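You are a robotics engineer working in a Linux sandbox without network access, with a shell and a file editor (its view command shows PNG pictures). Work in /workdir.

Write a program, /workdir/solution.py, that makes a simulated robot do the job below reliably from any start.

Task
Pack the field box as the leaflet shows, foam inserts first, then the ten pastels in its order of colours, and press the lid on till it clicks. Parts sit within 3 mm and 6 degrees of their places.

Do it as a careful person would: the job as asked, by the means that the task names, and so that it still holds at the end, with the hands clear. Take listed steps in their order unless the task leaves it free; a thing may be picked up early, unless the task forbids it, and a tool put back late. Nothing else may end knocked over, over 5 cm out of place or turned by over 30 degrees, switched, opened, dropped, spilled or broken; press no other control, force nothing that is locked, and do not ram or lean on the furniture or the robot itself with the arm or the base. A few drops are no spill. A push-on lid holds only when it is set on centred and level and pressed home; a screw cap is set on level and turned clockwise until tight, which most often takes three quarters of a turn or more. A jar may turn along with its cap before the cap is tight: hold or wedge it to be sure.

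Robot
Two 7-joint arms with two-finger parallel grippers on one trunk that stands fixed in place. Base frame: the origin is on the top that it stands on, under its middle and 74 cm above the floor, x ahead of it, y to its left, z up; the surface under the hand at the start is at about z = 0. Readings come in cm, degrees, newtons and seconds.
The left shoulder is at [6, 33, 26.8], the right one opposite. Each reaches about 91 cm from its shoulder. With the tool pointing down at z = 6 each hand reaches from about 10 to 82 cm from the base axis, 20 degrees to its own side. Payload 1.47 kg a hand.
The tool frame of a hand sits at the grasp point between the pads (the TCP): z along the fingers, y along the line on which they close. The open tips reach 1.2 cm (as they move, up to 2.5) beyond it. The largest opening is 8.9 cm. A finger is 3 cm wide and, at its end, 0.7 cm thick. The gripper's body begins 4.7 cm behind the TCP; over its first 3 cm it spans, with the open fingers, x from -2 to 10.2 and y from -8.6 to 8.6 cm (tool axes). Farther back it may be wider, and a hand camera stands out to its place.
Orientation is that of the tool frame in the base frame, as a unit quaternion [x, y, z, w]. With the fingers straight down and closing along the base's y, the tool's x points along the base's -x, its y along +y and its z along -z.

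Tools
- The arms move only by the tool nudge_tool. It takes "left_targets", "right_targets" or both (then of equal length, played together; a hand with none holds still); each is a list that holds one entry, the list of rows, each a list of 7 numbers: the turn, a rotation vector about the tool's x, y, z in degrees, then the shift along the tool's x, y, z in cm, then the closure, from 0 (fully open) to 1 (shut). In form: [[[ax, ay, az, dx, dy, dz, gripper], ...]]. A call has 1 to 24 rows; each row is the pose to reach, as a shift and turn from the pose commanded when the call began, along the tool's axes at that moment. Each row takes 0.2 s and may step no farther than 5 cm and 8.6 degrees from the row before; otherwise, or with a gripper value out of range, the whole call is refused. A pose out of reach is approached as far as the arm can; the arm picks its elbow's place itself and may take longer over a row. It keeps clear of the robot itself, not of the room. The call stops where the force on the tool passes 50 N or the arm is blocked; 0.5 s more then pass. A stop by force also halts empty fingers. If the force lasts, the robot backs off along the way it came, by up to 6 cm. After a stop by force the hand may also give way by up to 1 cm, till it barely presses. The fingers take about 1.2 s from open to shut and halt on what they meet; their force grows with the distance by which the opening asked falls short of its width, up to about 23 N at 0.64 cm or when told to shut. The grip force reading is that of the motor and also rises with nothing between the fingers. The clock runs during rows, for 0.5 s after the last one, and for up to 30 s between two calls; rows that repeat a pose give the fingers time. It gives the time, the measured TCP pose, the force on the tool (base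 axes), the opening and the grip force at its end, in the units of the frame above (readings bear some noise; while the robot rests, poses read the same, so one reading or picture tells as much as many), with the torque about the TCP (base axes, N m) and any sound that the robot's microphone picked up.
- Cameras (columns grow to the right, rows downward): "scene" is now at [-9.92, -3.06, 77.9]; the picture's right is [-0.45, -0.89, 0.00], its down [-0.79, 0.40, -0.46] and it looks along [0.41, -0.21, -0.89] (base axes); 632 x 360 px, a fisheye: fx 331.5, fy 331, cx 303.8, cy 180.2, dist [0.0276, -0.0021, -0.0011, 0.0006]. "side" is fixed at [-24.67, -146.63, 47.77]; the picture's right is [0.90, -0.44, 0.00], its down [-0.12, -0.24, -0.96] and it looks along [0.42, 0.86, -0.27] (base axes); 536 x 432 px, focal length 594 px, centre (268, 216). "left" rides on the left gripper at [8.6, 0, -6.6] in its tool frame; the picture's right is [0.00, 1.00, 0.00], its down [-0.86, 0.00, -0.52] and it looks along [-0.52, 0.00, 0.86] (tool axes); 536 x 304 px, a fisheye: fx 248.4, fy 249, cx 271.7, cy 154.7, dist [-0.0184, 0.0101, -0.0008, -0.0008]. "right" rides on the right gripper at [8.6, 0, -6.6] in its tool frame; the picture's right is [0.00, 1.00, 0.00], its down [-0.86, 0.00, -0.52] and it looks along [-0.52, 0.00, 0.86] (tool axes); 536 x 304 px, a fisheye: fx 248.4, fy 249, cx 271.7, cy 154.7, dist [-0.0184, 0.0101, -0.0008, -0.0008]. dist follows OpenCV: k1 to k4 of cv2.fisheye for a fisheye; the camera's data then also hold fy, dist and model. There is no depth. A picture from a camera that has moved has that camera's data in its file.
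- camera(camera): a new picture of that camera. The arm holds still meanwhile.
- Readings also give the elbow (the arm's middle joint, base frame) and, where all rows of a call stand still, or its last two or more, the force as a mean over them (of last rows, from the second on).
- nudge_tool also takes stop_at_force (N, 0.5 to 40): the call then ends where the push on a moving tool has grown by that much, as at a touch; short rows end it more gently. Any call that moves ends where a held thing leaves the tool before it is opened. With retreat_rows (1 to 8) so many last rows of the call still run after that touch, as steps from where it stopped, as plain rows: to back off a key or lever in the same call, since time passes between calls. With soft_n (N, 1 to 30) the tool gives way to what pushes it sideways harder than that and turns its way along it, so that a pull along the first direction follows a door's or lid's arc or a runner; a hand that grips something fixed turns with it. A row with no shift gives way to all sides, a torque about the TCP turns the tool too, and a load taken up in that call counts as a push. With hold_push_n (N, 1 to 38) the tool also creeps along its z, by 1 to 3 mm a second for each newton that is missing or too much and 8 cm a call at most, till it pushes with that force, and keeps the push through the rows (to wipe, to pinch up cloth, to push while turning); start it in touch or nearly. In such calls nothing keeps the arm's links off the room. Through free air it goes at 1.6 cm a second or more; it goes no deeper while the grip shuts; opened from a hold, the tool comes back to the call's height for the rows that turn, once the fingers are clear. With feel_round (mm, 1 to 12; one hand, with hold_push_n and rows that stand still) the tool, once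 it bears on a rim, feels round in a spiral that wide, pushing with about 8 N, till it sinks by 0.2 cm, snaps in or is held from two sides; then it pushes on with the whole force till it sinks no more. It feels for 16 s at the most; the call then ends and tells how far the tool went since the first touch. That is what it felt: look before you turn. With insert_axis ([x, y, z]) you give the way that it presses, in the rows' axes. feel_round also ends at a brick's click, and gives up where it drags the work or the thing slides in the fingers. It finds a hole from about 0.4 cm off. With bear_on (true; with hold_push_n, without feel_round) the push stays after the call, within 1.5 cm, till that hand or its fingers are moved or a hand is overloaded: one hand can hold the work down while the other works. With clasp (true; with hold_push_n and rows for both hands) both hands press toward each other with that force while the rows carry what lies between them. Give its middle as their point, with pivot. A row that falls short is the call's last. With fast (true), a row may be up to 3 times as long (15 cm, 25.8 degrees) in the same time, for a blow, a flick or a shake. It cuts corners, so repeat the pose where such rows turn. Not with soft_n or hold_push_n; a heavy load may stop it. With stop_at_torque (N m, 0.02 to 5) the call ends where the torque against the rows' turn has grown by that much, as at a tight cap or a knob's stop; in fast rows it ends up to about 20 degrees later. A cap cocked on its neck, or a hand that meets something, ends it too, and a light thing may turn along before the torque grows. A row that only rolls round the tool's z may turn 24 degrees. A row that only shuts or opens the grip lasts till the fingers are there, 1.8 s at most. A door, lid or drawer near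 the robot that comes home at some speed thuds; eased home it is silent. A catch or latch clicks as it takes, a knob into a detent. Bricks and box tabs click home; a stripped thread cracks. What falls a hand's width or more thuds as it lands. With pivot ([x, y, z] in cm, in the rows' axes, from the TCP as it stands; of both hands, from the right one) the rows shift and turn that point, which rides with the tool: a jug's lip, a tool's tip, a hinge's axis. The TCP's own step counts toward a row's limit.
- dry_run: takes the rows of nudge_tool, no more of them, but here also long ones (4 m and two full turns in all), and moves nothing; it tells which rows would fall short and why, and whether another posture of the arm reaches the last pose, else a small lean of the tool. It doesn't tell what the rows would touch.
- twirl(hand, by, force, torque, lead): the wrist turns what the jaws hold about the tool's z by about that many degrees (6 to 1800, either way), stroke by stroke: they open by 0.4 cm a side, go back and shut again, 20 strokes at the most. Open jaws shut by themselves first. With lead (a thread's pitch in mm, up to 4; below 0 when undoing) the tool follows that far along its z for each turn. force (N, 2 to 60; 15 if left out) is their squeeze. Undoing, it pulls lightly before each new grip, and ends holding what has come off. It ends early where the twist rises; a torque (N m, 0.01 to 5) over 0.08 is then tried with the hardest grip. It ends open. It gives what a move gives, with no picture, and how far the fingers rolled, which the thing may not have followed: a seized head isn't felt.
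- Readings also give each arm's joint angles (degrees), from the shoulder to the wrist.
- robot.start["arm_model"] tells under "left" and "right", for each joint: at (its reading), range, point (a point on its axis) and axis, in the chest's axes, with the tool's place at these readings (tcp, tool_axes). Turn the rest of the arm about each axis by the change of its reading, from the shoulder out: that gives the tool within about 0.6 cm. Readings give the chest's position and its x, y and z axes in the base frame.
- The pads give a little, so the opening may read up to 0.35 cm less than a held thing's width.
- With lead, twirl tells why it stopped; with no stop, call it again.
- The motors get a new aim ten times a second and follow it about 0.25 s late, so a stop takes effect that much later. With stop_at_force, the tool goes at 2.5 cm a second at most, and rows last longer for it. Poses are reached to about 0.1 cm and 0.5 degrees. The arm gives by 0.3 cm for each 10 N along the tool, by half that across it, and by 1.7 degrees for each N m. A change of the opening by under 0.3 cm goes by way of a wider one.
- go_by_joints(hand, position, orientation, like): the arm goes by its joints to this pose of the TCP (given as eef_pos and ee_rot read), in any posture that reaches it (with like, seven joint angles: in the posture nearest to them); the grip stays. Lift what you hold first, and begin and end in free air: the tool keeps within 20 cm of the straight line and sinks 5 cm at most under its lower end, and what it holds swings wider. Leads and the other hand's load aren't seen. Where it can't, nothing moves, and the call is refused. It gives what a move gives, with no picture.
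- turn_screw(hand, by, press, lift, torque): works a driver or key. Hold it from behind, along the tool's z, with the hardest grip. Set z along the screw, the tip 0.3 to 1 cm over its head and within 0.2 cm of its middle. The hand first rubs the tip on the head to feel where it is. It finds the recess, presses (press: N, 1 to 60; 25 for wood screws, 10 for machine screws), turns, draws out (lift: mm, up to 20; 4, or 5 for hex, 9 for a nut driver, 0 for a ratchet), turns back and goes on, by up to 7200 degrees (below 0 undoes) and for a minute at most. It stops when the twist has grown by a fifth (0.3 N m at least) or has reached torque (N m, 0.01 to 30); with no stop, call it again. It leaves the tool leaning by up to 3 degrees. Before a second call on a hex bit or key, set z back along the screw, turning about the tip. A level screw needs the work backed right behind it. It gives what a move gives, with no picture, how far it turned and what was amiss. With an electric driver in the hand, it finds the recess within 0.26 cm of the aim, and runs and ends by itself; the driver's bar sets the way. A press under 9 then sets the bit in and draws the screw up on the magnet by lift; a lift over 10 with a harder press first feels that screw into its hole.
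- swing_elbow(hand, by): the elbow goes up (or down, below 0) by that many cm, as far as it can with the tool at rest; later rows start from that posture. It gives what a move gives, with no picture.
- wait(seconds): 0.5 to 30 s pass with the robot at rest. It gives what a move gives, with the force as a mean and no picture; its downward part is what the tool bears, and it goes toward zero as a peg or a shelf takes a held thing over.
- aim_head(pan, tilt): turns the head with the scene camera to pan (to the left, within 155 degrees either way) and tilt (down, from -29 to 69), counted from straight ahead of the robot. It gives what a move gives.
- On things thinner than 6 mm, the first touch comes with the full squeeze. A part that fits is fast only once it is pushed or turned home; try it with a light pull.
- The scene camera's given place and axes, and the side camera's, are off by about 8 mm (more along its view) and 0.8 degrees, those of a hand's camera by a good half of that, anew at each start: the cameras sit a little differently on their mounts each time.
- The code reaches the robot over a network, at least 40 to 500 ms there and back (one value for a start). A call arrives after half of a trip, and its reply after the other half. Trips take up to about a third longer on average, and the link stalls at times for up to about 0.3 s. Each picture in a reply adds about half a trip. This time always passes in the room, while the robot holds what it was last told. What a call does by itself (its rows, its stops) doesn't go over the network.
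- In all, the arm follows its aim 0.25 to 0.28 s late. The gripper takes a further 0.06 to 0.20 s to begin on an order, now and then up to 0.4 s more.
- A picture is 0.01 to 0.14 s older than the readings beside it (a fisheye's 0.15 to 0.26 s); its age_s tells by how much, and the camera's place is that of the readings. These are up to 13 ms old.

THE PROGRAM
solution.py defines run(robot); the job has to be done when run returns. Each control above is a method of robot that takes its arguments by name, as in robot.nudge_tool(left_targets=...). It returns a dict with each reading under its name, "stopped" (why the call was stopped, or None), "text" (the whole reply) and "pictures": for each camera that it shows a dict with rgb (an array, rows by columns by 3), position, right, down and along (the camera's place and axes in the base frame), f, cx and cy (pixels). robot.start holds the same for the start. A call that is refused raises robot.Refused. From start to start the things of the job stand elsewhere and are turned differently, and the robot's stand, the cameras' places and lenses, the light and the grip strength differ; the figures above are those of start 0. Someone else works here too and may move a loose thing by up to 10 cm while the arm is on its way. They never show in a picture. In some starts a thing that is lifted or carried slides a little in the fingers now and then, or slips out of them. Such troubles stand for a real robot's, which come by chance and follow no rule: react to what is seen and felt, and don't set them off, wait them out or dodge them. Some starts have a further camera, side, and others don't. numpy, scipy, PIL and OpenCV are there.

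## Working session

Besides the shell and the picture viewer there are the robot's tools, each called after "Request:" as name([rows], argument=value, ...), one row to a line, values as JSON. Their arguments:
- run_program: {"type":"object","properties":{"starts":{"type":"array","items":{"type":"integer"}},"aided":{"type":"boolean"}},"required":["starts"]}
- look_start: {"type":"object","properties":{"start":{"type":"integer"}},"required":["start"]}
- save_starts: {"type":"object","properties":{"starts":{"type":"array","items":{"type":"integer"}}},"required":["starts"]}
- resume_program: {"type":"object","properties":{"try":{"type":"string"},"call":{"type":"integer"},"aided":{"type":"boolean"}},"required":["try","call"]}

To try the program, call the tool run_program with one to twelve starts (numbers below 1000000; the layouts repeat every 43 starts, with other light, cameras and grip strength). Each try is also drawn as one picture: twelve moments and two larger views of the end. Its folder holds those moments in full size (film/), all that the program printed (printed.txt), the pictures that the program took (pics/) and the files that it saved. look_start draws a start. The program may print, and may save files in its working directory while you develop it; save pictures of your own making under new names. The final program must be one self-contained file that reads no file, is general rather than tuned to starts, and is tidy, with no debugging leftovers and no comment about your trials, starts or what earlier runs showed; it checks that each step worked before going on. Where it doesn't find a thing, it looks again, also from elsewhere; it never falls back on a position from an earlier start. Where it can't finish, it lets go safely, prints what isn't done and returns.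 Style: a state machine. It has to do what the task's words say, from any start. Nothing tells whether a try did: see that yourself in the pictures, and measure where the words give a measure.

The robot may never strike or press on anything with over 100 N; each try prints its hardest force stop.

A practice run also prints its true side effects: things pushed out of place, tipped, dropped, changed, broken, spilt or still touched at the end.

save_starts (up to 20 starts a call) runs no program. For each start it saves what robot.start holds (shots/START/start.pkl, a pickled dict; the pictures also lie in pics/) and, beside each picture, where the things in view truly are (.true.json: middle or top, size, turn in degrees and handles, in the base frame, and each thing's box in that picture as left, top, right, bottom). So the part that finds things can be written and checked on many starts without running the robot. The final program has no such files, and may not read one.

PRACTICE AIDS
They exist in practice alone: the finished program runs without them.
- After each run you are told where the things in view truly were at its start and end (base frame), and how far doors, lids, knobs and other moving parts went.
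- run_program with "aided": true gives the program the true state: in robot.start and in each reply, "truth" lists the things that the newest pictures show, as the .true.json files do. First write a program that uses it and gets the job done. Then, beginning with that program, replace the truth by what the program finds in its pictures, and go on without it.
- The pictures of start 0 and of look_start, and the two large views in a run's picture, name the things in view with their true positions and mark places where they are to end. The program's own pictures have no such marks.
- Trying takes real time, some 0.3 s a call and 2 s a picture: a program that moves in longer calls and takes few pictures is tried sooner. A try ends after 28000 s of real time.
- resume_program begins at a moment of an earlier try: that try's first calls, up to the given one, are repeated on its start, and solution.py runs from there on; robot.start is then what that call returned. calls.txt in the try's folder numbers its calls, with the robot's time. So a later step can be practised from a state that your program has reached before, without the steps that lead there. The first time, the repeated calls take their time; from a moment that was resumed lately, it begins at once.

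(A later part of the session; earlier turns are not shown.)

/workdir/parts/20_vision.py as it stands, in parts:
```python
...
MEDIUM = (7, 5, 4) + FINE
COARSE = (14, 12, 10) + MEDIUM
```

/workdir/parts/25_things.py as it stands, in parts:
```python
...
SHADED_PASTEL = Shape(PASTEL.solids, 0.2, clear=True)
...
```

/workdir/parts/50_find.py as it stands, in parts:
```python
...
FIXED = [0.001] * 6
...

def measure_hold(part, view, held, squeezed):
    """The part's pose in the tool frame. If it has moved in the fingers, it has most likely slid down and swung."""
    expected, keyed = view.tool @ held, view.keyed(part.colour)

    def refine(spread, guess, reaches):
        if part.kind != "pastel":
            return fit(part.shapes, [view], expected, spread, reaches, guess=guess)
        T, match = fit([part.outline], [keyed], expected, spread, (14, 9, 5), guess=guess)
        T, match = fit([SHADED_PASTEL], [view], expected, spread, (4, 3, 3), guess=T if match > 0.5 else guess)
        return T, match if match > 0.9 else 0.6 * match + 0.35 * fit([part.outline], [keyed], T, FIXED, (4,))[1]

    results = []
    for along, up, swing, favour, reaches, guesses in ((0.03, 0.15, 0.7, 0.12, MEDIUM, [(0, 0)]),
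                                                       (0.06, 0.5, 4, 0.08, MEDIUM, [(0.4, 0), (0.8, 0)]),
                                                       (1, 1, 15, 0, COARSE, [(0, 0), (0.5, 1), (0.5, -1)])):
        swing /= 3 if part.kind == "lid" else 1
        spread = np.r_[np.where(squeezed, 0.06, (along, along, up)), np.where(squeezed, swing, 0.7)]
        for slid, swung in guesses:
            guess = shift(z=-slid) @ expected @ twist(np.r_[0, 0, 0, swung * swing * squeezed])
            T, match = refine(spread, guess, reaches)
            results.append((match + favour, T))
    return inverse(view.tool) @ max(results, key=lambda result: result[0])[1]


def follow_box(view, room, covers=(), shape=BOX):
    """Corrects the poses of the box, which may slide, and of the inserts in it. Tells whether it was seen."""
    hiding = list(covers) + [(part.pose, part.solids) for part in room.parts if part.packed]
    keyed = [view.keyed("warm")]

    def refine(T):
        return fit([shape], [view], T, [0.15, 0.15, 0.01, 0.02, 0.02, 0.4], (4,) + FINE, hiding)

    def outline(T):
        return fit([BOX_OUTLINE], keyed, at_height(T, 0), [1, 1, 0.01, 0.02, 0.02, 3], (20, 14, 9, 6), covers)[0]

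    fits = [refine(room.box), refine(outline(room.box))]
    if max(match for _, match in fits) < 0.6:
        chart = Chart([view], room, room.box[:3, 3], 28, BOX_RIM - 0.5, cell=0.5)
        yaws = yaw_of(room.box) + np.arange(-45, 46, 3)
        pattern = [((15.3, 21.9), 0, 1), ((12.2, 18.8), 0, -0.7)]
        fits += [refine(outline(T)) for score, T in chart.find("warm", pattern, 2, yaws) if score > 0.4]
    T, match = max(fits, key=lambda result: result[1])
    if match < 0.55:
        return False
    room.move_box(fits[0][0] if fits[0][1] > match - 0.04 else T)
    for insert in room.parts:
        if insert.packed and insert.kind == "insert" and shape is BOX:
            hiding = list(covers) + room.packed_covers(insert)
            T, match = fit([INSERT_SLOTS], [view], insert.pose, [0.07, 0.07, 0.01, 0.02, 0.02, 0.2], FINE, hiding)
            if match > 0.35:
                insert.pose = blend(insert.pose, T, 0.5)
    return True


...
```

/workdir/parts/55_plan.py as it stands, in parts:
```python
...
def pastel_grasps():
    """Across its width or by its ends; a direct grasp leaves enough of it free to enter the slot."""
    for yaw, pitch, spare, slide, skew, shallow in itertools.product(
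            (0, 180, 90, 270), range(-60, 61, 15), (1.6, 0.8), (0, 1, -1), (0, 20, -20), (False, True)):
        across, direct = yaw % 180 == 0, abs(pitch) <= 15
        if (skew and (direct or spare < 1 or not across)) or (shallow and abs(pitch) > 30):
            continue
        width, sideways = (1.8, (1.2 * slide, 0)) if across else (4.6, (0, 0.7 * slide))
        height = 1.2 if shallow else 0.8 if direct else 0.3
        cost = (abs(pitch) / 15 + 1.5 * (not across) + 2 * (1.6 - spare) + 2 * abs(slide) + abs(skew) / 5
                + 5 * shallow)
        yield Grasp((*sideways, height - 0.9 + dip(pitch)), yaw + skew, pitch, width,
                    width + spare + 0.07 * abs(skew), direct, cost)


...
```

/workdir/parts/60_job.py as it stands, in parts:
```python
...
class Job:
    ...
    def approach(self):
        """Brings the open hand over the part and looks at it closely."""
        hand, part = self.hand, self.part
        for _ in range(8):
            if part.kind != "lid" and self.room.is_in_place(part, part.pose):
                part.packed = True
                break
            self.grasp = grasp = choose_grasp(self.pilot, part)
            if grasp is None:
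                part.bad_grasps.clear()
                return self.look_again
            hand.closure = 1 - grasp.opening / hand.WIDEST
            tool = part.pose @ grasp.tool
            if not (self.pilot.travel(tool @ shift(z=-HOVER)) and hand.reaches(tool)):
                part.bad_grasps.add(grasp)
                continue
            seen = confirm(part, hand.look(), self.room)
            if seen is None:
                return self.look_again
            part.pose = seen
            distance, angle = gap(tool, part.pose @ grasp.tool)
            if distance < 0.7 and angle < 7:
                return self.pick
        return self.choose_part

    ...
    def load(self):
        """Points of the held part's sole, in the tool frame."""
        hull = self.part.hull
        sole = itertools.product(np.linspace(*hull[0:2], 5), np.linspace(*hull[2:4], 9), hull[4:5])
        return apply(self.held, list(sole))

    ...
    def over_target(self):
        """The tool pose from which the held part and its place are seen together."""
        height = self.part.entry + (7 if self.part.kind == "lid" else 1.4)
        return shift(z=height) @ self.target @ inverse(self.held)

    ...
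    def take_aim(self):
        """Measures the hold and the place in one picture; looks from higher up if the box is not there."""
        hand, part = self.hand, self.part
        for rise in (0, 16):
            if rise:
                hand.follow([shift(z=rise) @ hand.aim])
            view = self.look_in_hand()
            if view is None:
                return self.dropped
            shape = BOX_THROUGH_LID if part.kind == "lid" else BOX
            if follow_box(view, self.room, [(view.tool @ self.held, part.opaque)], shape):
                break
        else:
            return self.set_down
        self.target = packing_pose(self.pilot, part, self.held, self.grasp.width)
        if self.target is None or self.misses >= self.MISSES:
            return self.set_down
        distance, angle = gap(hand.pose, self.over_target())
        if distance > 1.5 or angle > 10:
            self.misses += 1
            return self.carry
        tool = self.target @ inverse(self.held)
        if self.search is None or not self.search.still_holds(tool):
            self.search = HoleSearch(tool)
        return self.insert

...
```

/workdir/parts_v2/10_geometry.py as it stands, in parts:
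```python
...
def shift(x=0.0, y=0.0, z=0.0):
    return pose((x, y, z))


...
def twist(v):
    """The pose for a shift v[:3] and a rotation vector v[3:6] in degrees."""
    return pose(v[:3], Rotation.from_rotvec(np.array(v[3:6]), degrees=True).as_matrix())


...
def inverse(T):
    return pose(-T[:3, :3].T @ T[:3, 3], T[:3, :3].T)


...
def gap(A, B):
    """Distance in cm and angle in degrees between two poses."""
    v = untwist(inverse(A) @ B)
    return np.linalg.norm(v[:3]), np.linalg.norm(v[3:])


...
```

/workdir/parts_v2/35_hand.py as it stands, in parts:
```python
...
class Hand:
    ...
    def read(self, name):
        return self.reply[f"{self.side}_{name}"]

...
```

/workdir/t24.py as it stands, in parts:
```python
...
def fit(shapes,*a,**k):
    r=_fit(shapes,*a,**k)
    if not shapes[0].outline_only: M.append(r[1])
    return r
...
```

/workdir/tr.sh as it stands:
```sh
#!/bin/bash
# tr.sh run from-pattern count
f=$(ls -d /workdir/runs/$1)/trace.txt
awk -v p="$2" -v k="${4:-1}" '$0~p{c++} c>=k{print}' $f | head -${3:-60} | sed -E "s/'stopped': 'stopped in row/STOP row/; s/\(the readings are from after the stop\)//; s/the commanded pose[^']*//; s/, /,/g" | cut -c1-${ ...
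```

```bash
cd /workdir && python3 - <<'E'
p='parts/50_find.py'; s=open(p).read()
a=s.index('def measure_hold('); b=s.index('def follow_box(')
s=s[:a]+'''def measure_hold(part, view, held, squeezed):
    """The part's pose in the tool frame: as it was, or slid down a little, or else moved and swung freely."""
    expected, keyed = view.tool @ held, view.keyed(part.colour)
    results = []
    for along, up, swing, favour, reaches, guesses in ((0.03, 0.15, 0.7, 0.12, MEDIUM, [(0, 0)]),
                                                       (0.06, 0.5, 4, 0.08, MEDIUM, [(0.4, 0), (0.8, 0)]),
                                                       (1, 1, 15, 0, COARSE, [(0, 0), (0.5, 1), (0.5, -1)])):
        swing /= 3 if part.kind == "lid" else 1
        spread = np.r_[np.where(squeezed, 0.06, (along, along, up)), np.where(squeezed, swing, 0.7)]
        for slid, swung in guesses:
            guess = shift(z=-slid) @ expected @ twist(np.r_[0, 0, 0, swung * swing * squeezed])
            if part.kind == "pastel":
                T, match = fit([part.outline], [keyed], expected, spread, (14, 9, 5), guess=guess)
                T, match = fit([SHADED_PASTEL], [view], expected, spread, (4, 3, 3), guess=T if match > 0.5 else guess)
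                if match > 0.9 and not results:
                    return inverse(view.tool) @ T
                match = 0.6 * match + 0.4 * fit([part.outline], [keyed], T, FIXED, (4,))[1]
            else:
                T, match = fit(part.shapes, [view], expected, spread, reaches, guess=guess)
            results.append((match + favour, T))
    return inverse(view.tool) @ max(results, key=lambda result: result[0])[1]


'''+s[b:]
open(p,'w').write(s)

p='parts/55_plan.py'; s=open(p).read()
s=s.replace("1.5 * (not across)","3 * (not across)")
open(p,'w').write(s)

p='parts/60_job.py'; s=open(p).read()
s=s.replace('''        hand, part = self.hand, self.part
        for rise in (0, 16):''','''        hand, part = self.hand, self.part
        over = hand.pose
        for rise in (0, 16):''')
s=s.replace("gap(hand.pose, self.over_target())","gap(over, self.over_target())")
open(p,'w').write(s)
E
(python3 t24.py 016_start59 016_start54 015_start14 > o1.txt 2>&1 &) ; python3 t24.py 015_start20 016_start80 016_start53 > o2.txt 2>&1; sleep 5; cat o1.txt o2.txt | grep -v 'purple'; ./tr.sh 016_start54 '===== pick back' 26 2
```

```text
016_start54 15 take_aim back fo prior [ 0.01 -0.04 -0.39] fit [-0.05 -0.02  0.02] tilt 0 0 1 [0.75 0.79 0.79 0.78 0.78 0.78]
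015_start14 16 take_aim front f prior [-0.15  0.   -0.29] fit [-0.13 -0.02 -0.04] tilt 0 1 1 [0.83 0.81 0.81 0.81 0.81 0.81]
015_start14 31 take_aim orange  prior [-0.47 -0.01  0.21] fit [ 0.02 -0.05 -0.1 ] tilt 0 17 20 [0.68 0.66 0.66 0.9  0.79 0.9 ]
015_start14 33 take_aim orange  prior [ 0.01 -0.02 -0.07] fit [ 0.01 -0.02 -0.08] tilt 3 3 0 [1.]
015_start14 48 take_aim teal pa prior [ 0.02 -0.03 -0.05] fit [ 0.01 -0.06 -0.16] tilt 0 1 0 [1.]
insert 7 med [-0.03 -0.   -0.02  0.1 ] p90 [0.1  0.03 0.04 0.57]
pastel 49 med [ 0.01  0.   -0.04  0.33] p90 [0.07 0.05 0.1  2.29]
lid 2 med [ 0.04 -0.01  0.06 -0.07] p90 [0.05 0.02 0.07 0.43]
015_start20 39 take_aim brown p prior [ 0.02  0.05 -0.44] fit [ 0.01  0.06 -0.07] tilt 0 3 3 [0.82 1.   1.   1.   1.   1.  ]
015_start20 54 take_aim blue pa prior [-0.04 -0.02 -0.18] fit [-0.03 -0.    0.02] tilt 0 2 0 [0.82 1.   1.   1.   1.   1.  ]
015_start20 61 take_aim white p prior [-0.04  0.03 -0.42] fit [-0.01  0.04 -0.15] tilt 0 0 1 [0.61 1.   0.91 0.76 0.96 0.58]
016_start53 31 take_aim brown p prior [-0.06  0.01 -0.03] fit [-0.06  0.01 -0.06] tilt 0 2 0 [0.9  1.   1.   0.92 0.94 0.92]
016_start53 32 take_aim brown p prior [-0.04 -0.01 -0.01] fit [-0.04 -0.01 -0.01] tilt 2 2 0 [1.]
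016_start53 33 take_aim brown p prior [-0.08  0.03 -0.04] fit [-0.08  0.03 -0.03] tilt 1 1 3 [0.98]
insert 7 med [-0.06  0.02 -0.04  0.46] p90 [0.07 0.05 0.08 0.85]
pastel 65 med [-0.04  0.02 -0.05  0.33] p90 [0.09 0.06 0.09 1.71]
lid 3 med [-0.02  0.05  0.03  0.24] p90 [0.05 0.06 0.1  0.62]
# ===== pick back foam insert
65 158.9 nudge {'stop_at_force': 6} p[11.43,-68.15,5.73] f[0.6,-1.3,-0.3] w6.28 m[-0.02,0.01,-0.05] 
66 161.5 nudge {'stop_at_force': 4} p[11.35,-68.14,3.17] f[-1.5,0.3,-0.3] w6.28 m[-0.01,0.01,0.01] 
67 163.1 nudge  p[11.36,-68.15,3.2] f[0.01,-0.08,-0.05] w5.34 m[-0.02,0.02,0.0] 
68 164.7 nudge  p[11.25,-68.15,6.29] f[-0.26,-0.12,0.23] w5.34 m[-0.02,0.0,0.02] 
# -> carry cpu 0.0 fits []
# ===== carry back foam insert
69 167.3 nudge  p[21.37,-65.14,11.01] f[-0.3,-0.3,0.0] w0.0 m[0.01,-0.02,0.02] {STOP row 9 (right hand): the held thing left the tool; 
# -> dropped cpu 0.4 fits []
# ===== dropped back foam insert
71 169.5 nudge  p[21.26,-65.16,16.06] f[0.2,-0.8,-0.1] w0.0 m[0.01,0.0,0.02] 
72 171.9 nudge  p[21.25,-65.18,16.03] f[0.21,-0.08,-0.02] w8.85 m[0.01,0.02,0.03] 
# -> look_again cpu 0.0 fits []
# ===== look_again back foam insert
73 177.6 nudge  p[17.98,-64.15,18.65] f[-0.2,0.2,0.6] w8.85 m[-0.04,0.0,0.04] 
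74 180.4 nudge  p[17.25,-65.13,19.91] f[0.8,-1.0,0.3] w8.85 m[0.0,0.0,-0.03] 
76 look #13 look_again back foam insert
# -> choose_part cpu 1.8 fits [0.19 0.02 0.19 0.02]
# ===== choose_part back foam insert
# -> approach cpu 0.0 fits []
# ===== approach back foam insert
77 188.8 nudge  p[12.43,-68.78,12.87] f[0.1,-0.5,0.6] w6.25 m[0.01,0.01,0.01] 
78 190.8 nudge  p[12.54,-67.91,11.16] f[0.4,0.9,-0.4] w6.25 m[-0.03,-0.01,0.0] 
79 190.8 dry_r  pNone fNone wNone mNone {'every row is in reach': ''}
81 look #14 approach back foam insert
# -> pick cpu 0.9 fits [0.97 0.91 0.92 0.92] pose [ 12.57 -67.87   0.8 ] yaw 6.5 tilt 0.0 grasp w5.2 o6.3 dTrue lean 0 at [-0. -0.] q [-53.3 -12.1 -26.5 149.6  -8.2  41.7 100.5] true [([16.0,8.6,1.6],64.0,7),([12.6,-67.9,0.8],-84.
```

```bash
cd /workdir && cat > t35.py <<'E'
import pickle,glob,numpy as np,sys
for run in sorted(glob.glob('runs/0*'))[int(sys.argv[1]) if len(sys.argv)>1 else 0:]:
    try: L=pickle.load(open(run+'/log.pkl','rb'))['log']
    except: continue
    pos={}; touched=set()
    for i,l in enumerate(L):
        if l['tag'].startswith(('take_aim','set_down','check_part')): touched.add(l['tag'].split()[1])
        for t in l['truth']:
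            n=t['name']
            if 'insert' in n: 
                c=np.array(t['centre']); k=pos.setdefault('ins',[])
                if not any(np.linalg.norm(c-o)<.8 for o in k):
                    k.append(c)
                    if len(k)>2 and not l['tag'].startswith(('take_aim','set_down','check_part')): print(run,i,l['tag'],n,c)
                continue
            key='lid' if 'lid' in n else n.split()[0]
            if key in touched: continue
            c=np.array(t['centre'])
            if n in pos and np.linalg.norm(c-pos[n])>.45: print(run,i,l['tag'],n,pos[n],c)
            pos[n]=c
E
python3 t35.py
```

```text
runs/009_start14 1 cal leaflet [25.6 34.8 89.3] [72.2 -9.2 13.3]
runs/009_start14 6 survey leaflet [72.2 -9.2 13.3] [25.6 34.8 89.3]
runs/009_start27 1 cal leaflet [25.6 34.8 89.3] [69.8 -7.9 13.3]
runs/009_start27 6 survey leaflet [69.8 -7.9 13.3] [25.6 34.8 89.3]
runs/010_start33 11 carry back foam insert foam insert [ 46.1 -25.    5.4]
runs/011_start33 11 carry back foam insert foam insert [ 46.1 -25.    5.4]
runs/011_start33 12 check_part back foam insert field box [ 42.8 -25.    2.1] [ 42.5 -24.3   2.1]
runs/012_start33 11 carry back foam insert foam insert [ 46.1 -25.1   5.4]
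runs/012_start33 14 carry front foam insert foam insert [ 39.6 -25.    5.3]
runs/012_start33 17 carry pink pastel pink block pastel [ 32.7 -66.1   0.9] [ 46.  -17.8   6. ]
runs/012_start33 23 carry red pastel red block pastel [ 47.2 -52.9   1.9] [ 46.1 -21.4   5.4]
runs/012_start33 26 carry orange pastel orange block pastel [ 39.1 -59.3   1.9] [ 46.1 -24.9   5.4]
runs/012_start33 29 carry yellow pastel yellow block pastel [ 22.8 -44.1   1.9] [ 46.6 -28.4   5.8]
runs/012_start33 35 carry brown pastel brown block pastel [ 38.8 -66.8   0.9] [ 46.  -32.1   5.7]
runs/012_start33 38 carry green pastel green block pastel [ 34.4 -54.8   1.9] [ 39.4 -17.9   5.8]
runs/012_start33 42 carry teal pastel teal block pastel [ 51.8 -42.    1.9] [ 39.6 -21.3   5.9]
runs/012_start33 50 carry blue pastel blue block pastel [ 25.9 -64.2   1.6] [ 39.6 -24.6   5.8]
runs/012_start33 56 carry purple pastel purple block pastel [ 29.6 -48.4   1.9] [ 39.9 -28.4   5.9]
runs/012_start33 62 carry white pastel white block pastel [ 24.8 -55.3   1.9] [ 39.8 -32.1   5.5]
runs/012_start33 66 carry lid acrylic lid [43.3  0.5  4.5] [ 42.8 -24.9   8. ]
runs/012_start33 67 carry lid acrylic lid [ 42.8 -24.9   8. ] [ 42.8 -24.9  23.9]
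runs/013_start33 2 carry lid acrylic lid [43.3  0.5  4.5] [ 42.8 -25.   13.9]
runs/013_start33 3 insert lid green block pastel [ 39.5 -17.7   3.3] [ 40.  -17.6   3.3]
runs/013_start33 3 insert lid white block pastel [ 39.8 -32.1   3.7] [ 40.  -32.    3.3]
runs/013_start33 3 insert lid acrylic lid [ 42.8 -25.   13.9] [ 43.3 -24.9   4.9]
runs/013_start33 4 insert lid yellow block pastel [ 46.6 -28.4   3.3] [ 46.2 -28.6   3.4]
runs/013_start33 4 insert lid acrylic lid [ 43.3 -24.9   4.9] [ 42.8 -25.    4.9]
runs/013_start33 4 insert lid field box [ 43.3 -24.9   2.1] [ 42.8 -25.    2.2]
runs/015_start14 11 look_again back foam insert foam insert [ 30.8 -21.2   1.8]
runs/015_start41 12 approach back foam insert foam insert [  7.5 -60.5   0.8]
runs/016_start54 12 approach back foam insert foam insert [ 11.3 -68.3   0.8]
runs/016_start54 13 look_again back foam insert foam insert [ 12.6 -67.9   0.8]
runs/016_start54 16 check_part back foam insert brown block pastel [ 37.8 -60.5   1.4] [ 37.8 -60.5   0.9]
runs/016_start82 12 approach back foam insert foam insert [ 29.5 -18.9   1.8]
```

```bash
cd /workdir && ./tr.sh 016_start53 '===== approach blue' 26 | cut -c1-260 | grep -v dry_r; grep -n -E 'mean|lid' runs/013_start33/trace.txt | head -0; ./tr.sh 016_start57 '===== take_aim lid' 40 | cut -c1-150
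```

```text
# ===== approach blue pastel
343 587.1 nudge  p[19.03,-18.46,10.12] f[-0.5,0.3,0.0] w3.39 m[-0.01,0.0,-0.03] 
346 look #44 approach blue pastel
# -> pick cpu 2.9 fits [0.95 0.92 0.98 0.92] pose [ 14.57 -21.41   0.88] yaw 33.6 tilt 0.0 grasp w1.8 o3.4 dFalse lean 30 at [1.26 0.  ] q [ -2.3 -22.6  46.  155.1  18.6  73.   -6.4] true [([14.6,-21.4,0.9],-56.0,0)]
# ===== pick blue pastel
347 593.0 nudge {'stop_at_force': 6} p[16.58,-20.06,5.35] f[-1.0,-0.1,-0.1] w3.39 m[0.02,0.03,0.01] 
348 595.7 nudge {'stop_at_force': 4} p[15.8,-20.55,3.75] f[-1.0,0.2,0.2] w3.39 m[0.0,0.01,0.0] {'stopped': "stopped in row 10 (right hand): the force on the tool changed by as much as was asked; the comman
349 596.7 nudge  p[19.06,-18.45,10.04] f[-0.2,0.0,0.1] w3.39 m[-0.01,-0.02,-0.01] 
# -> look_again cpu 0.0 fits []
# ===== look_again blue pastel
350 599.5 nudge  p[21.08,-21.45,19.0] f[-0.2,-0.9,-0.4] w8.85 m[0.02,0.01,-0.01] 
352 look #45 look_again blue pastel
# -> choose_part cpu 1.9 fits [0.32 0.2  0.3  0.13]
# ===== choose_part blue pastel
# -> approach cpu 0.0 fits []
# ===== approach blue pastel
353 606.7 nudge  p[19.12,-18.48,10.15] f[0.3,-0.5,0.8] w2.57 m[0.01,-0.03,-0.01] 
356 look #46 approach blue pastel
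# -> pick cpu 3.2 fits [0.93 0.95 0.98 0.95] pose [ 14.62 -21.39   0.88] yaw 33.8 tilt 0.0 grasp w1.8 o2.6 dFalse lean 30 at [1.26 0.  ] q [  2.9 -20.3  40.3 155.1  16.2  72.4  -4.6] true [([14.6,-21.4,0.9],-56.0,0)]
# ===== pick blue pastel
357 612.7 nudge {'stop_at_force': 6} p[16.75,-19.98,5.39] f[0.3,0.4,0.6] w2.57 m[0.0,0.01,-0.06] 
358 615.5 nudge {'stop_at_force': 4} p[15.7,-20.76,3.22] f[-0.7,-0.6,-0.4] w2.57 m[0.0,0.0,0.02] 
359 617.0 nudge  p[15.7,-20.76,3.22] f[0.26,0.07,0.21] w1.8 m[-0.02,0.01,0.0] 
360 618.8 nudge  p[15.68,-20.67,6.21] f[-0.24,0.21,-0.23] w1.8 m[0.0,0.01,0.0] 
# ===== take_aim lid
406 look #55 take_aim lid
# -> insert cpu 1.5 fits [0.81 0.6  0.65 0.59] held [ 0.05 -0.12 -0.28  0.13  0.19  0.12] est [ 55.01 -22.77   9.9 ] true [[54.9,-22.8,12.6]]
# ===== insert lid
407 672.9 nudge  p[54.76,-22.67,9.56] f[-0.9,1.3,-1.4] w1.42 m[0.01,0.01,0.02] 
408 673.7 nudge  p[54.83,-22.6,9.61] f[0.0,-0.1,-1.6] w1.42 m[0.02,-0.01,-0.02] 
409 675.3 nudge  p[54.85,-22.6,9.49] f[-0.25,-0.24,-2.53] w1.42 m[-0.02,0.0,-0.01] 
410 676.9 nudge  p[54.94,-22.58,9.41] f[-0.37,-0.25,-2.17] w1.42 m[-0.01,0.0,0.03] 
411 678.5 nudge  p[54.86,-22.57,9.22] f[-0.05,0.21,-2.31] w1.42 m[-0.03,-0.01,-0.01] 
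412 680.0 nudge  p[54.93,-22.7,9.15] f[-0.03,-0.06,-2.49] w1.42 m[0.01,-0.01,-0.01] 
413 681.6 nudge  p[54.96,-22.7,8.97] f[0.19,-0.36,-2.25] w1.42 m[-0.01,-0.03,-0.01] 
414 683.2 nudge  p[54.93,-22.69,8.79] f[-0.03,-0.05,-2.36] w1.42 m[-0.03,0.01,0.04] 
# -> press_lid cpu 0.1 fits []
# ===== press_lid lid
415 684.8 nudge  p[54.94,-22.69,8.65] f[0.41,0.1,-2.59] w1.42 m[0.02,-0.02,0.05] 
416 686.4 nudge  p[54.96,-22.68,8.49] f[-0.04,-0.03,-2.45] w1.42 m[-0.01,-0.01,0.02] 
417 687.9 nudge  p[54.94,-22.69,8.33] f[-0.07,-0.04,-2.07] w1.42 m[-0.02,0.01,0.02] 
418 689.5 nudge  p[54.89,-22.67,8.32] f[1.83,0.44,-1.26] w1.42 m[0.0,-0.04,0.04] 
419 691.1 nudge  p[54.92,-22.68,8.31] f[-0.97,0.03,4.57] w1.42 m[-0.04,0.01,0.05] 
420 692.7 nudge  p[54.93,-22.69,8.31] f[-0.79,0.3,4.27] w1.42 m[-0.06,-0.02,0.03] 
421 694.2 nudge  p[54.96,-22.69,8.3] f[-0.69,0.07,7.22] w1.42 m[-0.05,0.1,-0.01] 
422 695.8 nudge  p[54.99,-22.68,8.3] f[-1.46,-0.07,9.46] w1.42 m[-0.09,0.15,0.01] 
423 697.4 nudge  p[55.01,-22.66,8.29] f[-3.49,-0.35,13.35] w1.42 m[-0.07,0.12,0.06] 
424 699.0 nudge  p[55.03,-22.66,8.29] f[-4.53,0.27,15.17] w1.42 m[-0.03,0.22,0.01] 
425 700.6 nudge  p[55.04,-22.65,8.29] f[-4.86,-1.47,18.13] w1.42 m[-0.06,0.25,0.07] 
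426 702.2 nudge  p[55.04,-22.65,8.28] f[-3.36,-0.33,18.56] w1.42 m[-0.04,0.3,0.0] 
427 703.7 nudge  p[55.0,-22.65,8.19] f[-2.8,-0.62,18.44] w1.42 m[0.05,0.3,0.05] {'heard': 'snap'}
428 705.7 nudge  p[54.99,-22.65,8.19] f[2.75,0.48,-0.37] w1.42 m[0.14,-0.09,0.15] 
429 707.3 nudge  p[54.9,-22.65,8.2] f[0.62,0.0,0.16] w4.06 m[0.01,0.03,-0.04] 
430 708.5 nudge  p[55.03,-22.59,10.24] f[0.2,-0.2,0.8] w4.06 m[-0.03,-0.01,0.0] 
431 709.5 nudge  p[54.92,-22.47,16.1] f[0.5,0.3,0.3] w4.06 m[-0.03,0.0,-0.02] 
# -> choose_part cpu 0.1 fits []
# ===== choose_part lid
# -> finish cpu 0.0 fits []
# ===== finish 
432 710.5 nudge  p[54.76,-22.58,21.9] f[0.1,-0.3,-0.4] w4.06 m[-0.02,0.0,0.01] 
# -> report cpu 0.0 fits []
# ===== report 
# -> None cpu 0.0 fits []
```

```bash
cd /workdir; ls; wc -l parts/*.py; cat build.sh
```

```text
ba.py
ba2.py
ba3.py
build.sh
cal.pkl
cam0.py
dev_common.py
dev_job.py
ev.sh
ex1.py
ex2.py
ex3.py
exp_lid.py
explore_common.py
lib.py
lib0.py
ls_starts.py
mkresume.py
mont.py
o0.txt
o1.txt
o2.txt
o3.txt
parts
parts_v1
parts_v2
pics
plan.py
runs
sheet.py
shots
solution.py
start0
t1.py
t10.py
t11.py
t12.py
t13.py
t14.py
t15.py
t16.py
t17.py
t18.py
t19.py
t2.py
t20.py
t21.py
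t22.py
t23.py
t24.py
t25.py
t26.py
t27.py
t28.py
t29.py
t3.py
t30.py
t31.py
t32.py
t33.py
t34.py
t35.py
t4.py
t5.py
t6.py
t7.py
t8.py
t9.py
tr.sh
up.py
v
    7 parts/00_head.py
  100 parts/10_geometry.py
  242 parts/20_vision.py
   70 parts/25_things.py
   66 parts/30_arm.py
  133 parts/35_hand.py
  171 parts/40_room.py
   58 parts/45_moves.py
  232 parts/50_find.py
  155 parts/55_plan.py
  375 parts/60_job.py
    4 parts/90_run.py
 1613 total
#!/bin/bash
# build.sh [final | stop-name]
cd /workdir
if [ "$1" = final ]; then cat parts/*.py > solution.py; else (cat parts/*.py dev_common.py; echo "STOP = '$1'"; cat dev_job.py) > solution.py; fi
python3 -c "import solution" && rm -rf __pycache__
```

```bash
cd /workdir; cat parts/00_head.py parts/10_geometry.py parts/20_vision.py
```

```text
import itertools

import cv2
import numpy as np
from scipy import ndimage
from scipy.optimize import linear_sum_assignment
from scipy.spatial.transform import Rotation

# ---------------------------------------------------------------------------
# Poses (4 x 4 matrices, cm) and solids (rows of x0, x1, y0, y1, z0, z1)
# ---------------------------------------------------------------------------

UP = np.array([0.0, 0.0, 1.0])


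def pose(position=(0, 0, 0), rotation=None):
    T = np.eye(4)
    T[:3, 3] = position
    if rotation is not None:
        T[:3, :3] = rotation
    return T


def turn(axis, degrees):
    return pose(rotation=Rotation.from_euler(axis, degrees, degrees=True).as_matrix())


def shift(x=0.0, y=0.0, z=0.0):
    return pose((x, y, z))


def flat(x, y, z, yaw):
    return shift(x, y, z) @ turn("z", yaw)


def twist(v):
    """The pose for a shift v[:3] and a rotation vector v[3:6] in degrees."""
    return pose(v[:3], Rotation.from_rotvec(np.array(v[3:6]), degrees=True).as_matrix())


def untwist(T):
    return np.r_[T[:3, 3], Rotation.from_matrix(T[:3, :3]).as_rotvec(degrees=True)]


def inverse(T):
    return pose(-T[:3, :3].T @ T[:3, 3], T[:3, :3].T)


def apply(T, points):
    return np.asarray(points, float) @ T[:3, :3].T + T[:3, 3]


def blend(A, B, share):
    return A @ twist(share * untwist(inverse(A) @ B))


def gap(A, B):
    """Distance in cm and angle in degrees between two poses."""
    v = untwist(inverse(A) @ B)
    return np.linalg.norm(v[:3]), np.linalg.norm(v[3:])


def yaw_of(T):
    return np.degrees(np.arctan2(T[1, 0], T[0, 0]))


def tilt_of(T):
    return np.degrees(np.arccos(np.clip(abs(T[2, 2]), 0, 1)))


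def wrap(degrees, period=360.0):
    return (degrees + period / 2) % period - period / 2


def at_height(T, z):
    return pose((T[0, 3], T[1, 3], z), T[:3, :3])


def slab(x, y, z0, z1, at=(0.0, 0.0)):
    """A solid of size x by y about a point, between two heights."""
    return [at[0] - x / 2, at[0] + x / 2, at[1] - y / 2, at[1] + y / 2, z0, z1]


def corners(solid):
    return np.array(list(itertools.product(solid[0:2], solid[2:4], solid[4:6])), float)


def distance_to(solids, points):
    """Signed distance from each point to the nearest of the solids."""
    solids = np.atleast_2d(solids)
    p = points[..., None, :]
    out = np.maximum(solids[:, 0::2] - p, p - solids[:, 1::2])
    return (np.linalg.norm(np.maximum(out, 0), axis=-1) + np.minimum(out.max(-1), 0)).min(-1)


def hidden_by(solids, eye, points):
    """Which points are hidden from the eye by the solids."""
    solids = np.atleast_2d(solids)
    ray = (eye - points)[:, None, :]
    ray = np.where(np.abs(ray) < 1e-9, 1e-9, ray)
    a = (solids[:, 0::2] - points[:, None, :]) / ray
    b = (solids[:, 1::2] - points[:, None, :]) / ray
    enter, leave = np.minimum(a, b).max(-1), np.maximum(a, b).min(-1)
    return ((leave > np.maximum(enter, 0)) & (enter < 1)).any(-1)


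FINGERS_DOWN = turn("x", 180)

# ---------------------------------------------------------------------------
# Pictures, and fitting the edges of a known shape to them
# ---------------------------------------------------------------------------

# A colour's tint is the log of its red, green and blue against neutral grey, less their mean.
TINTS = {"pink": (0.24, -0.21, -0.03), "red": (0.94, -0.46, -0.48), "orange": (0.8, 0.18, -0.98),
         "yellow": (0.49, 0.4, -0.89), "brown": (0.45, -0.01, -0.44), "green": (-0.34, 0.54, -0.2),
         "teal": (-0.93, 0.47, 0.46), "blue": (-0.61, -0.12, 0.73), "purple": (0.12, -0.52, 0.4),
         "white": (0.0, 0.0, 0.0), "wood": (0.29, 0.02, -0.31), "table": (0.13, 0.03, -0.16)}
OVEREXPOSED = dict(TINTS, yellow=(0.24, 0.26, -0.5), orange=(0.48, 0.1, -0.58), pink=(0.17, -0.14, -0.03),
                   brown=(9, 9, 9))


def tint_and_level(rgb, grey):
    log = np.log((rgb + 4) / (grey + 4)).astype(np.float32)
    level = log.mean(-1)
    return log - level[..., None], level


def likeness(rgb, grey, colour):
    """A measure for each pixel that is about 1 higher on a thing of this colour than around it."""
    tint, level = tint_and_level(rgb, grey)
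    if colour == "white":
        return np.maximum(level - 2.5 * np.linalg.norm(tint, axis=-1), -0.6) / 0.6
    if colour == "black":
        return np.minimum(-level - 2 * np.linalg.norm(tint, axis=-1), 1.2) / 0.8
    if colour == "warm":
        return np.clip(tint[..., 0] - tint[..., 2], -0.1, 0.7) / 0.6
    known = np.array([*TINTS.values(), *OVEREXPOSED.values()], np.float32)
    nearness = tint @ known.T - (known ** 2).sum(1) / 2
    bright = rgb.max(-1) > 185
    nearness[~bright, len(TINTS):] = nearness[bright, list(TINTS).index("brown")] = -9
    return (nearness.argmax(-1) % len(TINTS) == list(TINTS).index(colour)).astype(np.float32)


def tip_reach(opening):
    """How far the finger tips stand beyond the TCP: the fingers swing on 5.5 cm links."""
    return np.sqrt(5.5 ** 2 - (opening / 2 - 0.9) ** 2) - 2.98


def finger_solids(opening, margin=0.0):
    """The fingers and their links, in the tool frame."""
    tip, half = tip_reach(opening), opening / 2
    pieces = [(1.5, half, half + 0.75, tip - 1.4, tip),
              (1.5, half, half + 1.3, tip - 3.8, tip - 1.4),
              (1.3, half + 0.3, half + 2.8, tip - 6.0, tip - 3.6),
              (1.3, 0.0, half + 4.2, -8.0, tip - 5.2)]
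    solids = np.array([[-x, x, *sorted((side * y0, side * y1)), z0, z1]
                       for x, y0, y1, z0, z1 in pieces for side in (1, -1)])
    return solids + margin * np.array([-1, 1] * 3)


class Lens:
    """The hand camera: its given data, and what they are off by (shift, turn, focal length, centre)."""

    SPREAD = np.array([0.4, 0.4, 0.7, 0.6, 0.6, 0.6, 0.005, 1.5, 1.5])

    def __init__(self, picture, tool):
        axes = Rotation.from_matrix(np.array([picture["right"], picture["down"], picture["along"]]).T)
        self.mount = inverse(tool) @ pose(picture["position"], axes.as_matrix())
        self.focal = np.array([picture["f"], picture.get("fy", picture["f"])])
        self.centre = np.array([picture["cx"], picture["cy"]])
        self.error = np.zeros(9)
        self.grey = np.full(3, 115.0)
        self.angles = np.linspace(0, 1.45, 1000)
        if picture.get("model") == "fisheye":
            self.radii = self.angles * np.polyval(np.r_[picture["dist"][::-1], 1], self.angles ** 2)
        else:
            self.radii = np.tan(self.angles)


class View:
    """One picture of the hand camera, with the hand's pose and opening when it was taken."""

    def __init__(self, rgb, tool, opening, lens):
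        self.rgb = cv2.GaussianBlur(rgb.astype(np.float32), (0, 0), 0.6)
        self.tool, self.opening, self.lens = tool, opening, lens

    def camera(self, error=None):
        return self.tool @ self.lens.mount @ twist(self.lens.error if error is None else error)

    @property
    def eye(self):
        return self.camera()[:3, 3]

    def project(self, points, error=None):
        lens = self.lens
        error = lens.error if error is None else error
        q = apply(inverse(self.camera(error)), points)
        off_axis = np.maximum(np.hypot(q[..., 0], q[..., 1]), 1e-9)
        radius = np.interp(np.arctan2(off_axis, q[..., 2]), lens.angles, lens.radii)
        return q[..., :2] * (radius / off_axis)[..., None] * lens.focal * (1 + error[6]) + lens.centre + error[7:9]

    def rays(self, uv):
        lens = self.lens
        xy = (np.asarray(uv, float) - lens.centre - lens.error[7:9]) / (lens.focal * (1 + lens.error[6]))
        radius = np.maximum(np.linalg.norm(xy, axis=-1, keepdims=True), 1e-9)
        angle = np.interp(radius, lens.radii, lens.angles)
        return np.concatenate([xy / radius * np.sin(angle), np.cos(angle)], -1) @ self.camera()[:3, :3].T

    def on_plane(self, uv, z):
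        rays, eye = self.rays(uv), self.eye
        return eye + rays * (z - eye[2]) / np.minimum(rays[..., 2:], -1e-3)

    def sees(self, points, border=4.0):
        """Which points lie in the picture and are not behind the fingers."""
        points = np.asarray(points, float)
        uv = self.project(points)
        height, width = self.rgb.shape[:2]
        inside = ((uv > border) & (uv < [width - 1 - border, height - 1 - border])).all(-1)
        inside &= np.linalg.norm((uv - self.lens.centre) / self.lens.focal, axis=-1) < 1.02
        to_tool = inverse(self.tool)
        fingers = finger_solids(self.opening, 0.15)
        inside[inside] = ~hidden_by(fingers, apply(to_tool, self.eye), apply(to_tool, points[inside]))
        return inside

    def sample(self, uv):
        """Colours at sub-pixel places."""
        where = [uv[..., 1], uv[..., 0]]
        return np.stack([ndimage.map_coordinates(self.rgb[..., c], where, order=1, mode="nearest")
                         for c in range(3)], -1)

    def colours(self, points):
        return self.sample(self.project(points))

    def keyed(self, colour):
        """The same view, bright where it shows this colour and dark elsewhere."""
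        key = 100 + 80 * np.clip(likeness(self.rgb, self.lens.grey, colour), -1.2, 1.8)
        return View(np.dstack([cv2.GaussianBlur(key, (0, 0), 0.9)] * 3), self.tool, self.opening, self.lens)


class Shape:
    """A body made of solids, with points along its outer edges and the two faces that meet there."""

    def __init__(self, solids, spacing, top_only=False, clear=False, outline_only=False, holes_within=None):
        self.solids = np.array(solids, float)
        self.top_only, self.clear, self.outline_only = top_only, clear, outline_only
        self.holes_only = holes_within is not None
        rows = []
        for solid, along in itertools.product(self.solids, range(3)):
            low, size = solid[0::2], solid[1::2] - solid[0::2]
            count = int((size[along] - 0.3) / spacing) + 1
            i, j = (along + 1) % 3, (along + 2) % 3
            for a, b in itertools.product((0, 1), repeat=2):
                points = np.tile(low + size / 2, (count, 1))
                points[:, along] += (np.arange(count) - (count - 1) / 2) * spacing
                points[:, i], points[:, j] = low[i] + a * size[i], low[j] + b * size[j]
                upper, lower = sorted([np.eye(3)[i] * (2 * a - 1), np.eye(3)[j] * (2 * b - 1)], key=lambda n: -n[2])
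                free = np.all([distance_to(self.solids, points + 0.02 * d) > 0
                               for d in (upper - lower, lower - upper, upper + lower)], 0)
                widths = abs(size @ lower), min(abs(size @ upper), 1.2)
                rows += [np.r_[p, np.eye(3)[along], upper, lower, widths] for p in points[free]]
        rows = np.array([row for row in rows if not self.holes_only or (np.abs(row[:2]) < holes_within).all()])
        self.points, self.along, self.upper, self.lower, self.widths = np.split(rows, [3, 6, 9, 12], axis=1)
        self.hull = np.c_[self.solids[:, 0::2].min(0), self.solids[:, 1::2].max(0)].ravel()


def find_edges(view, shape, T, reach, covers):
    """Looks across each visible edge of the shape at pose T, up to reach pixels, for a step in colour.

    Returns the edge points found, their normals and places in the picture, and how many were looked for."""
    eye = apply(inverse(T), view.eye)
    distance = np.linalg.norm(eye - shape.points, axis=1, keepdims=True)
    ray = (eye - shape.points) / distance
    facing = np.c_[(ray * shape.upper).sum(1), (ray * shape.lower).sum(1)]
    face_pixels = shape.widths * facing / distance * view.lens.focal[0]
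    outward = shape.upper + shape.lower
    crease, top = (facing > 0).all(1) | shape.holes_only, shape.upper[:, 2] > 0.5
    outline = ~crease & ~hidden_by(shape.solids, eye, shape.points + 0.12 * outward - 5 * ray)
    keep = outline
    if not shape.outline_only:
        keep = (facing > 0.05).any(1) & ~((face_pixels > 0) & (face_pixels < 2.5)).any(1)
        keep &= (crease | outline) & top if shape.top_only else (crease & top) | outline
    keep &= ~hidden_by(shape.solids, eye, shape.points + 0.01 * outward)
    world = apply(T, shape.points + 0.01 * outward)
    keep[keep] = view.sees(world[keep])
    for place, solids in covers:
        keep[keep] = ~hidden_by(solids, apply(inverse(place), view.eye), apply(inverse(place), world[keep]))
    points, crease = shape.points[keep], crease[keep]
    if not len(points):
        return points, np.zeros((0, 2)), np.zeros((0, 2)), 0

    uv = view.project(apply(T, points))
    tangent = view.project(apply(T, points + 0.1 * shape.along[keep])) - uv
    tangent /= np.linalg.norm(tangent, axis=1, keepdims=True) + 1e-9
    normal = np.c_[-tangent[:, 1], tangent[:, 0]]
    off_face = np.where(facing[keep, :1] > 0, shape.lower[keep], shape.upper[keep])
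    normal *= np.sign(((view.project(apply(T, points + 0.1 * off_face)) - uv) * normal).sum(1))[:, None]

    offsets = np.arange(-reach - 1, reach + 1.01, 0.5)
    line = uv[:, None] + offsets[:, None] * normal[:, None]
    profile = np.mean([view.sample(line + k * tangent[:, None]) for k in (-1.5, 0, 1.5)], 0)
    slope, offsets = profile[:, 2:] - profile[:, :-2], offsets[1:-1]
    strength = np.linalg.norm(slope, axis=2)
    if shape.outline_only:
        strength = np.maximum(-slope.sum(2), 0)
    elif not shape.clear:
        strength[crease] = np.maximum(-slope[crease].sum(2) / np.sqrt(3), 0)
    peak = (strength[:, 1:-1] >= strength[:, :-2]) & (strength[:, 1:-1] > strength[:, 2:])
    score = strength[:, 1:-1] * peak * np.exp(-0.5 * (offsets[1:-1] / (0.8 * reach)) ** 2)
    best, each = score.argmax(1) + 1, np.arange(len(points))
    before, at, after = (strength[each, best + k] for k in (-1, 0, 1))
    offset = offsets[best] + 0.25 * (before - after) / np.minimum(before - 2 * at + after, -1e-6)
    least = 20 if shape.outline_only else 1.5 + (0.02 if shape.clear else 0.06) * profile.mean((1, 2))
    found = (score.max(1) > 0) & (at > least)
    return points[found], normal[found], (uv + offset[:, None] * normal)[found], len(points)


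def fit(shapes, views, T, spread, reaches, covers=(), calibrate=False, guess=None):
    """Moves the pose T, within its spread, till the shapes' edges lie on those of the pictures.

    The search begins at the guess, if there is one. With calibrate, the camera's error is found too.
    Returns the pose and the share of edges that match."""
    lens = views[0].lens
    x = np.r_[np.zeros(6) if guess is None else untwist(inverse(T) @ guess), lens.error]
    count = 15 if calibrate else 6
    prior = 1 / np.r_[spread, Lens.SPREAD][:count] ** 2

    def misses(x):
        placed = T @ twist(x)
        return np.concatenate([((view.project(apply(placed, points), x[6:]) - uv) * normal).sum(1)
                               for view, (points, normal, uv, _) in edges])

    for reach in reaches:
        edges = [(view, find_edges(view, shape, T @ twist(x), reach, covers)) for view in views for shape in shapes]
        miss = misses(x)
        J = np.stack([(misses(x + step) - miss) / 1e-3 for step in 1e-3 * np.eye(15)[:count]], 1)
        change = np.zeros(count)
        for scale in (0.7, 0.4, 0.3):
            weight = (1 + ((miss + J @ change) / (scale * reach)) ** 2) ** -2 / max(1.0, reach / 2) ** 2
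            change = -np.linalg.solve(J.T @ (J * weight[:, None]) + np.diag(prior),
                                      J.T @ (weight * miss) + prior * x[:count])
        x[:count] += change
        lens.error = x[6:].copy()
    sought = sum(edge[3] for _, edge in edges)
    return T @ twist(x), (np.abs(misses(x)) < 0.55 * reaches[-1]).sum() / max(sought, 12)


FINE = (3, 2, 1.5, 1.5)
MEDIUM = (7, 5, 4) + FINE
COARSE = (14, 12, 10) + MEDIUM
```

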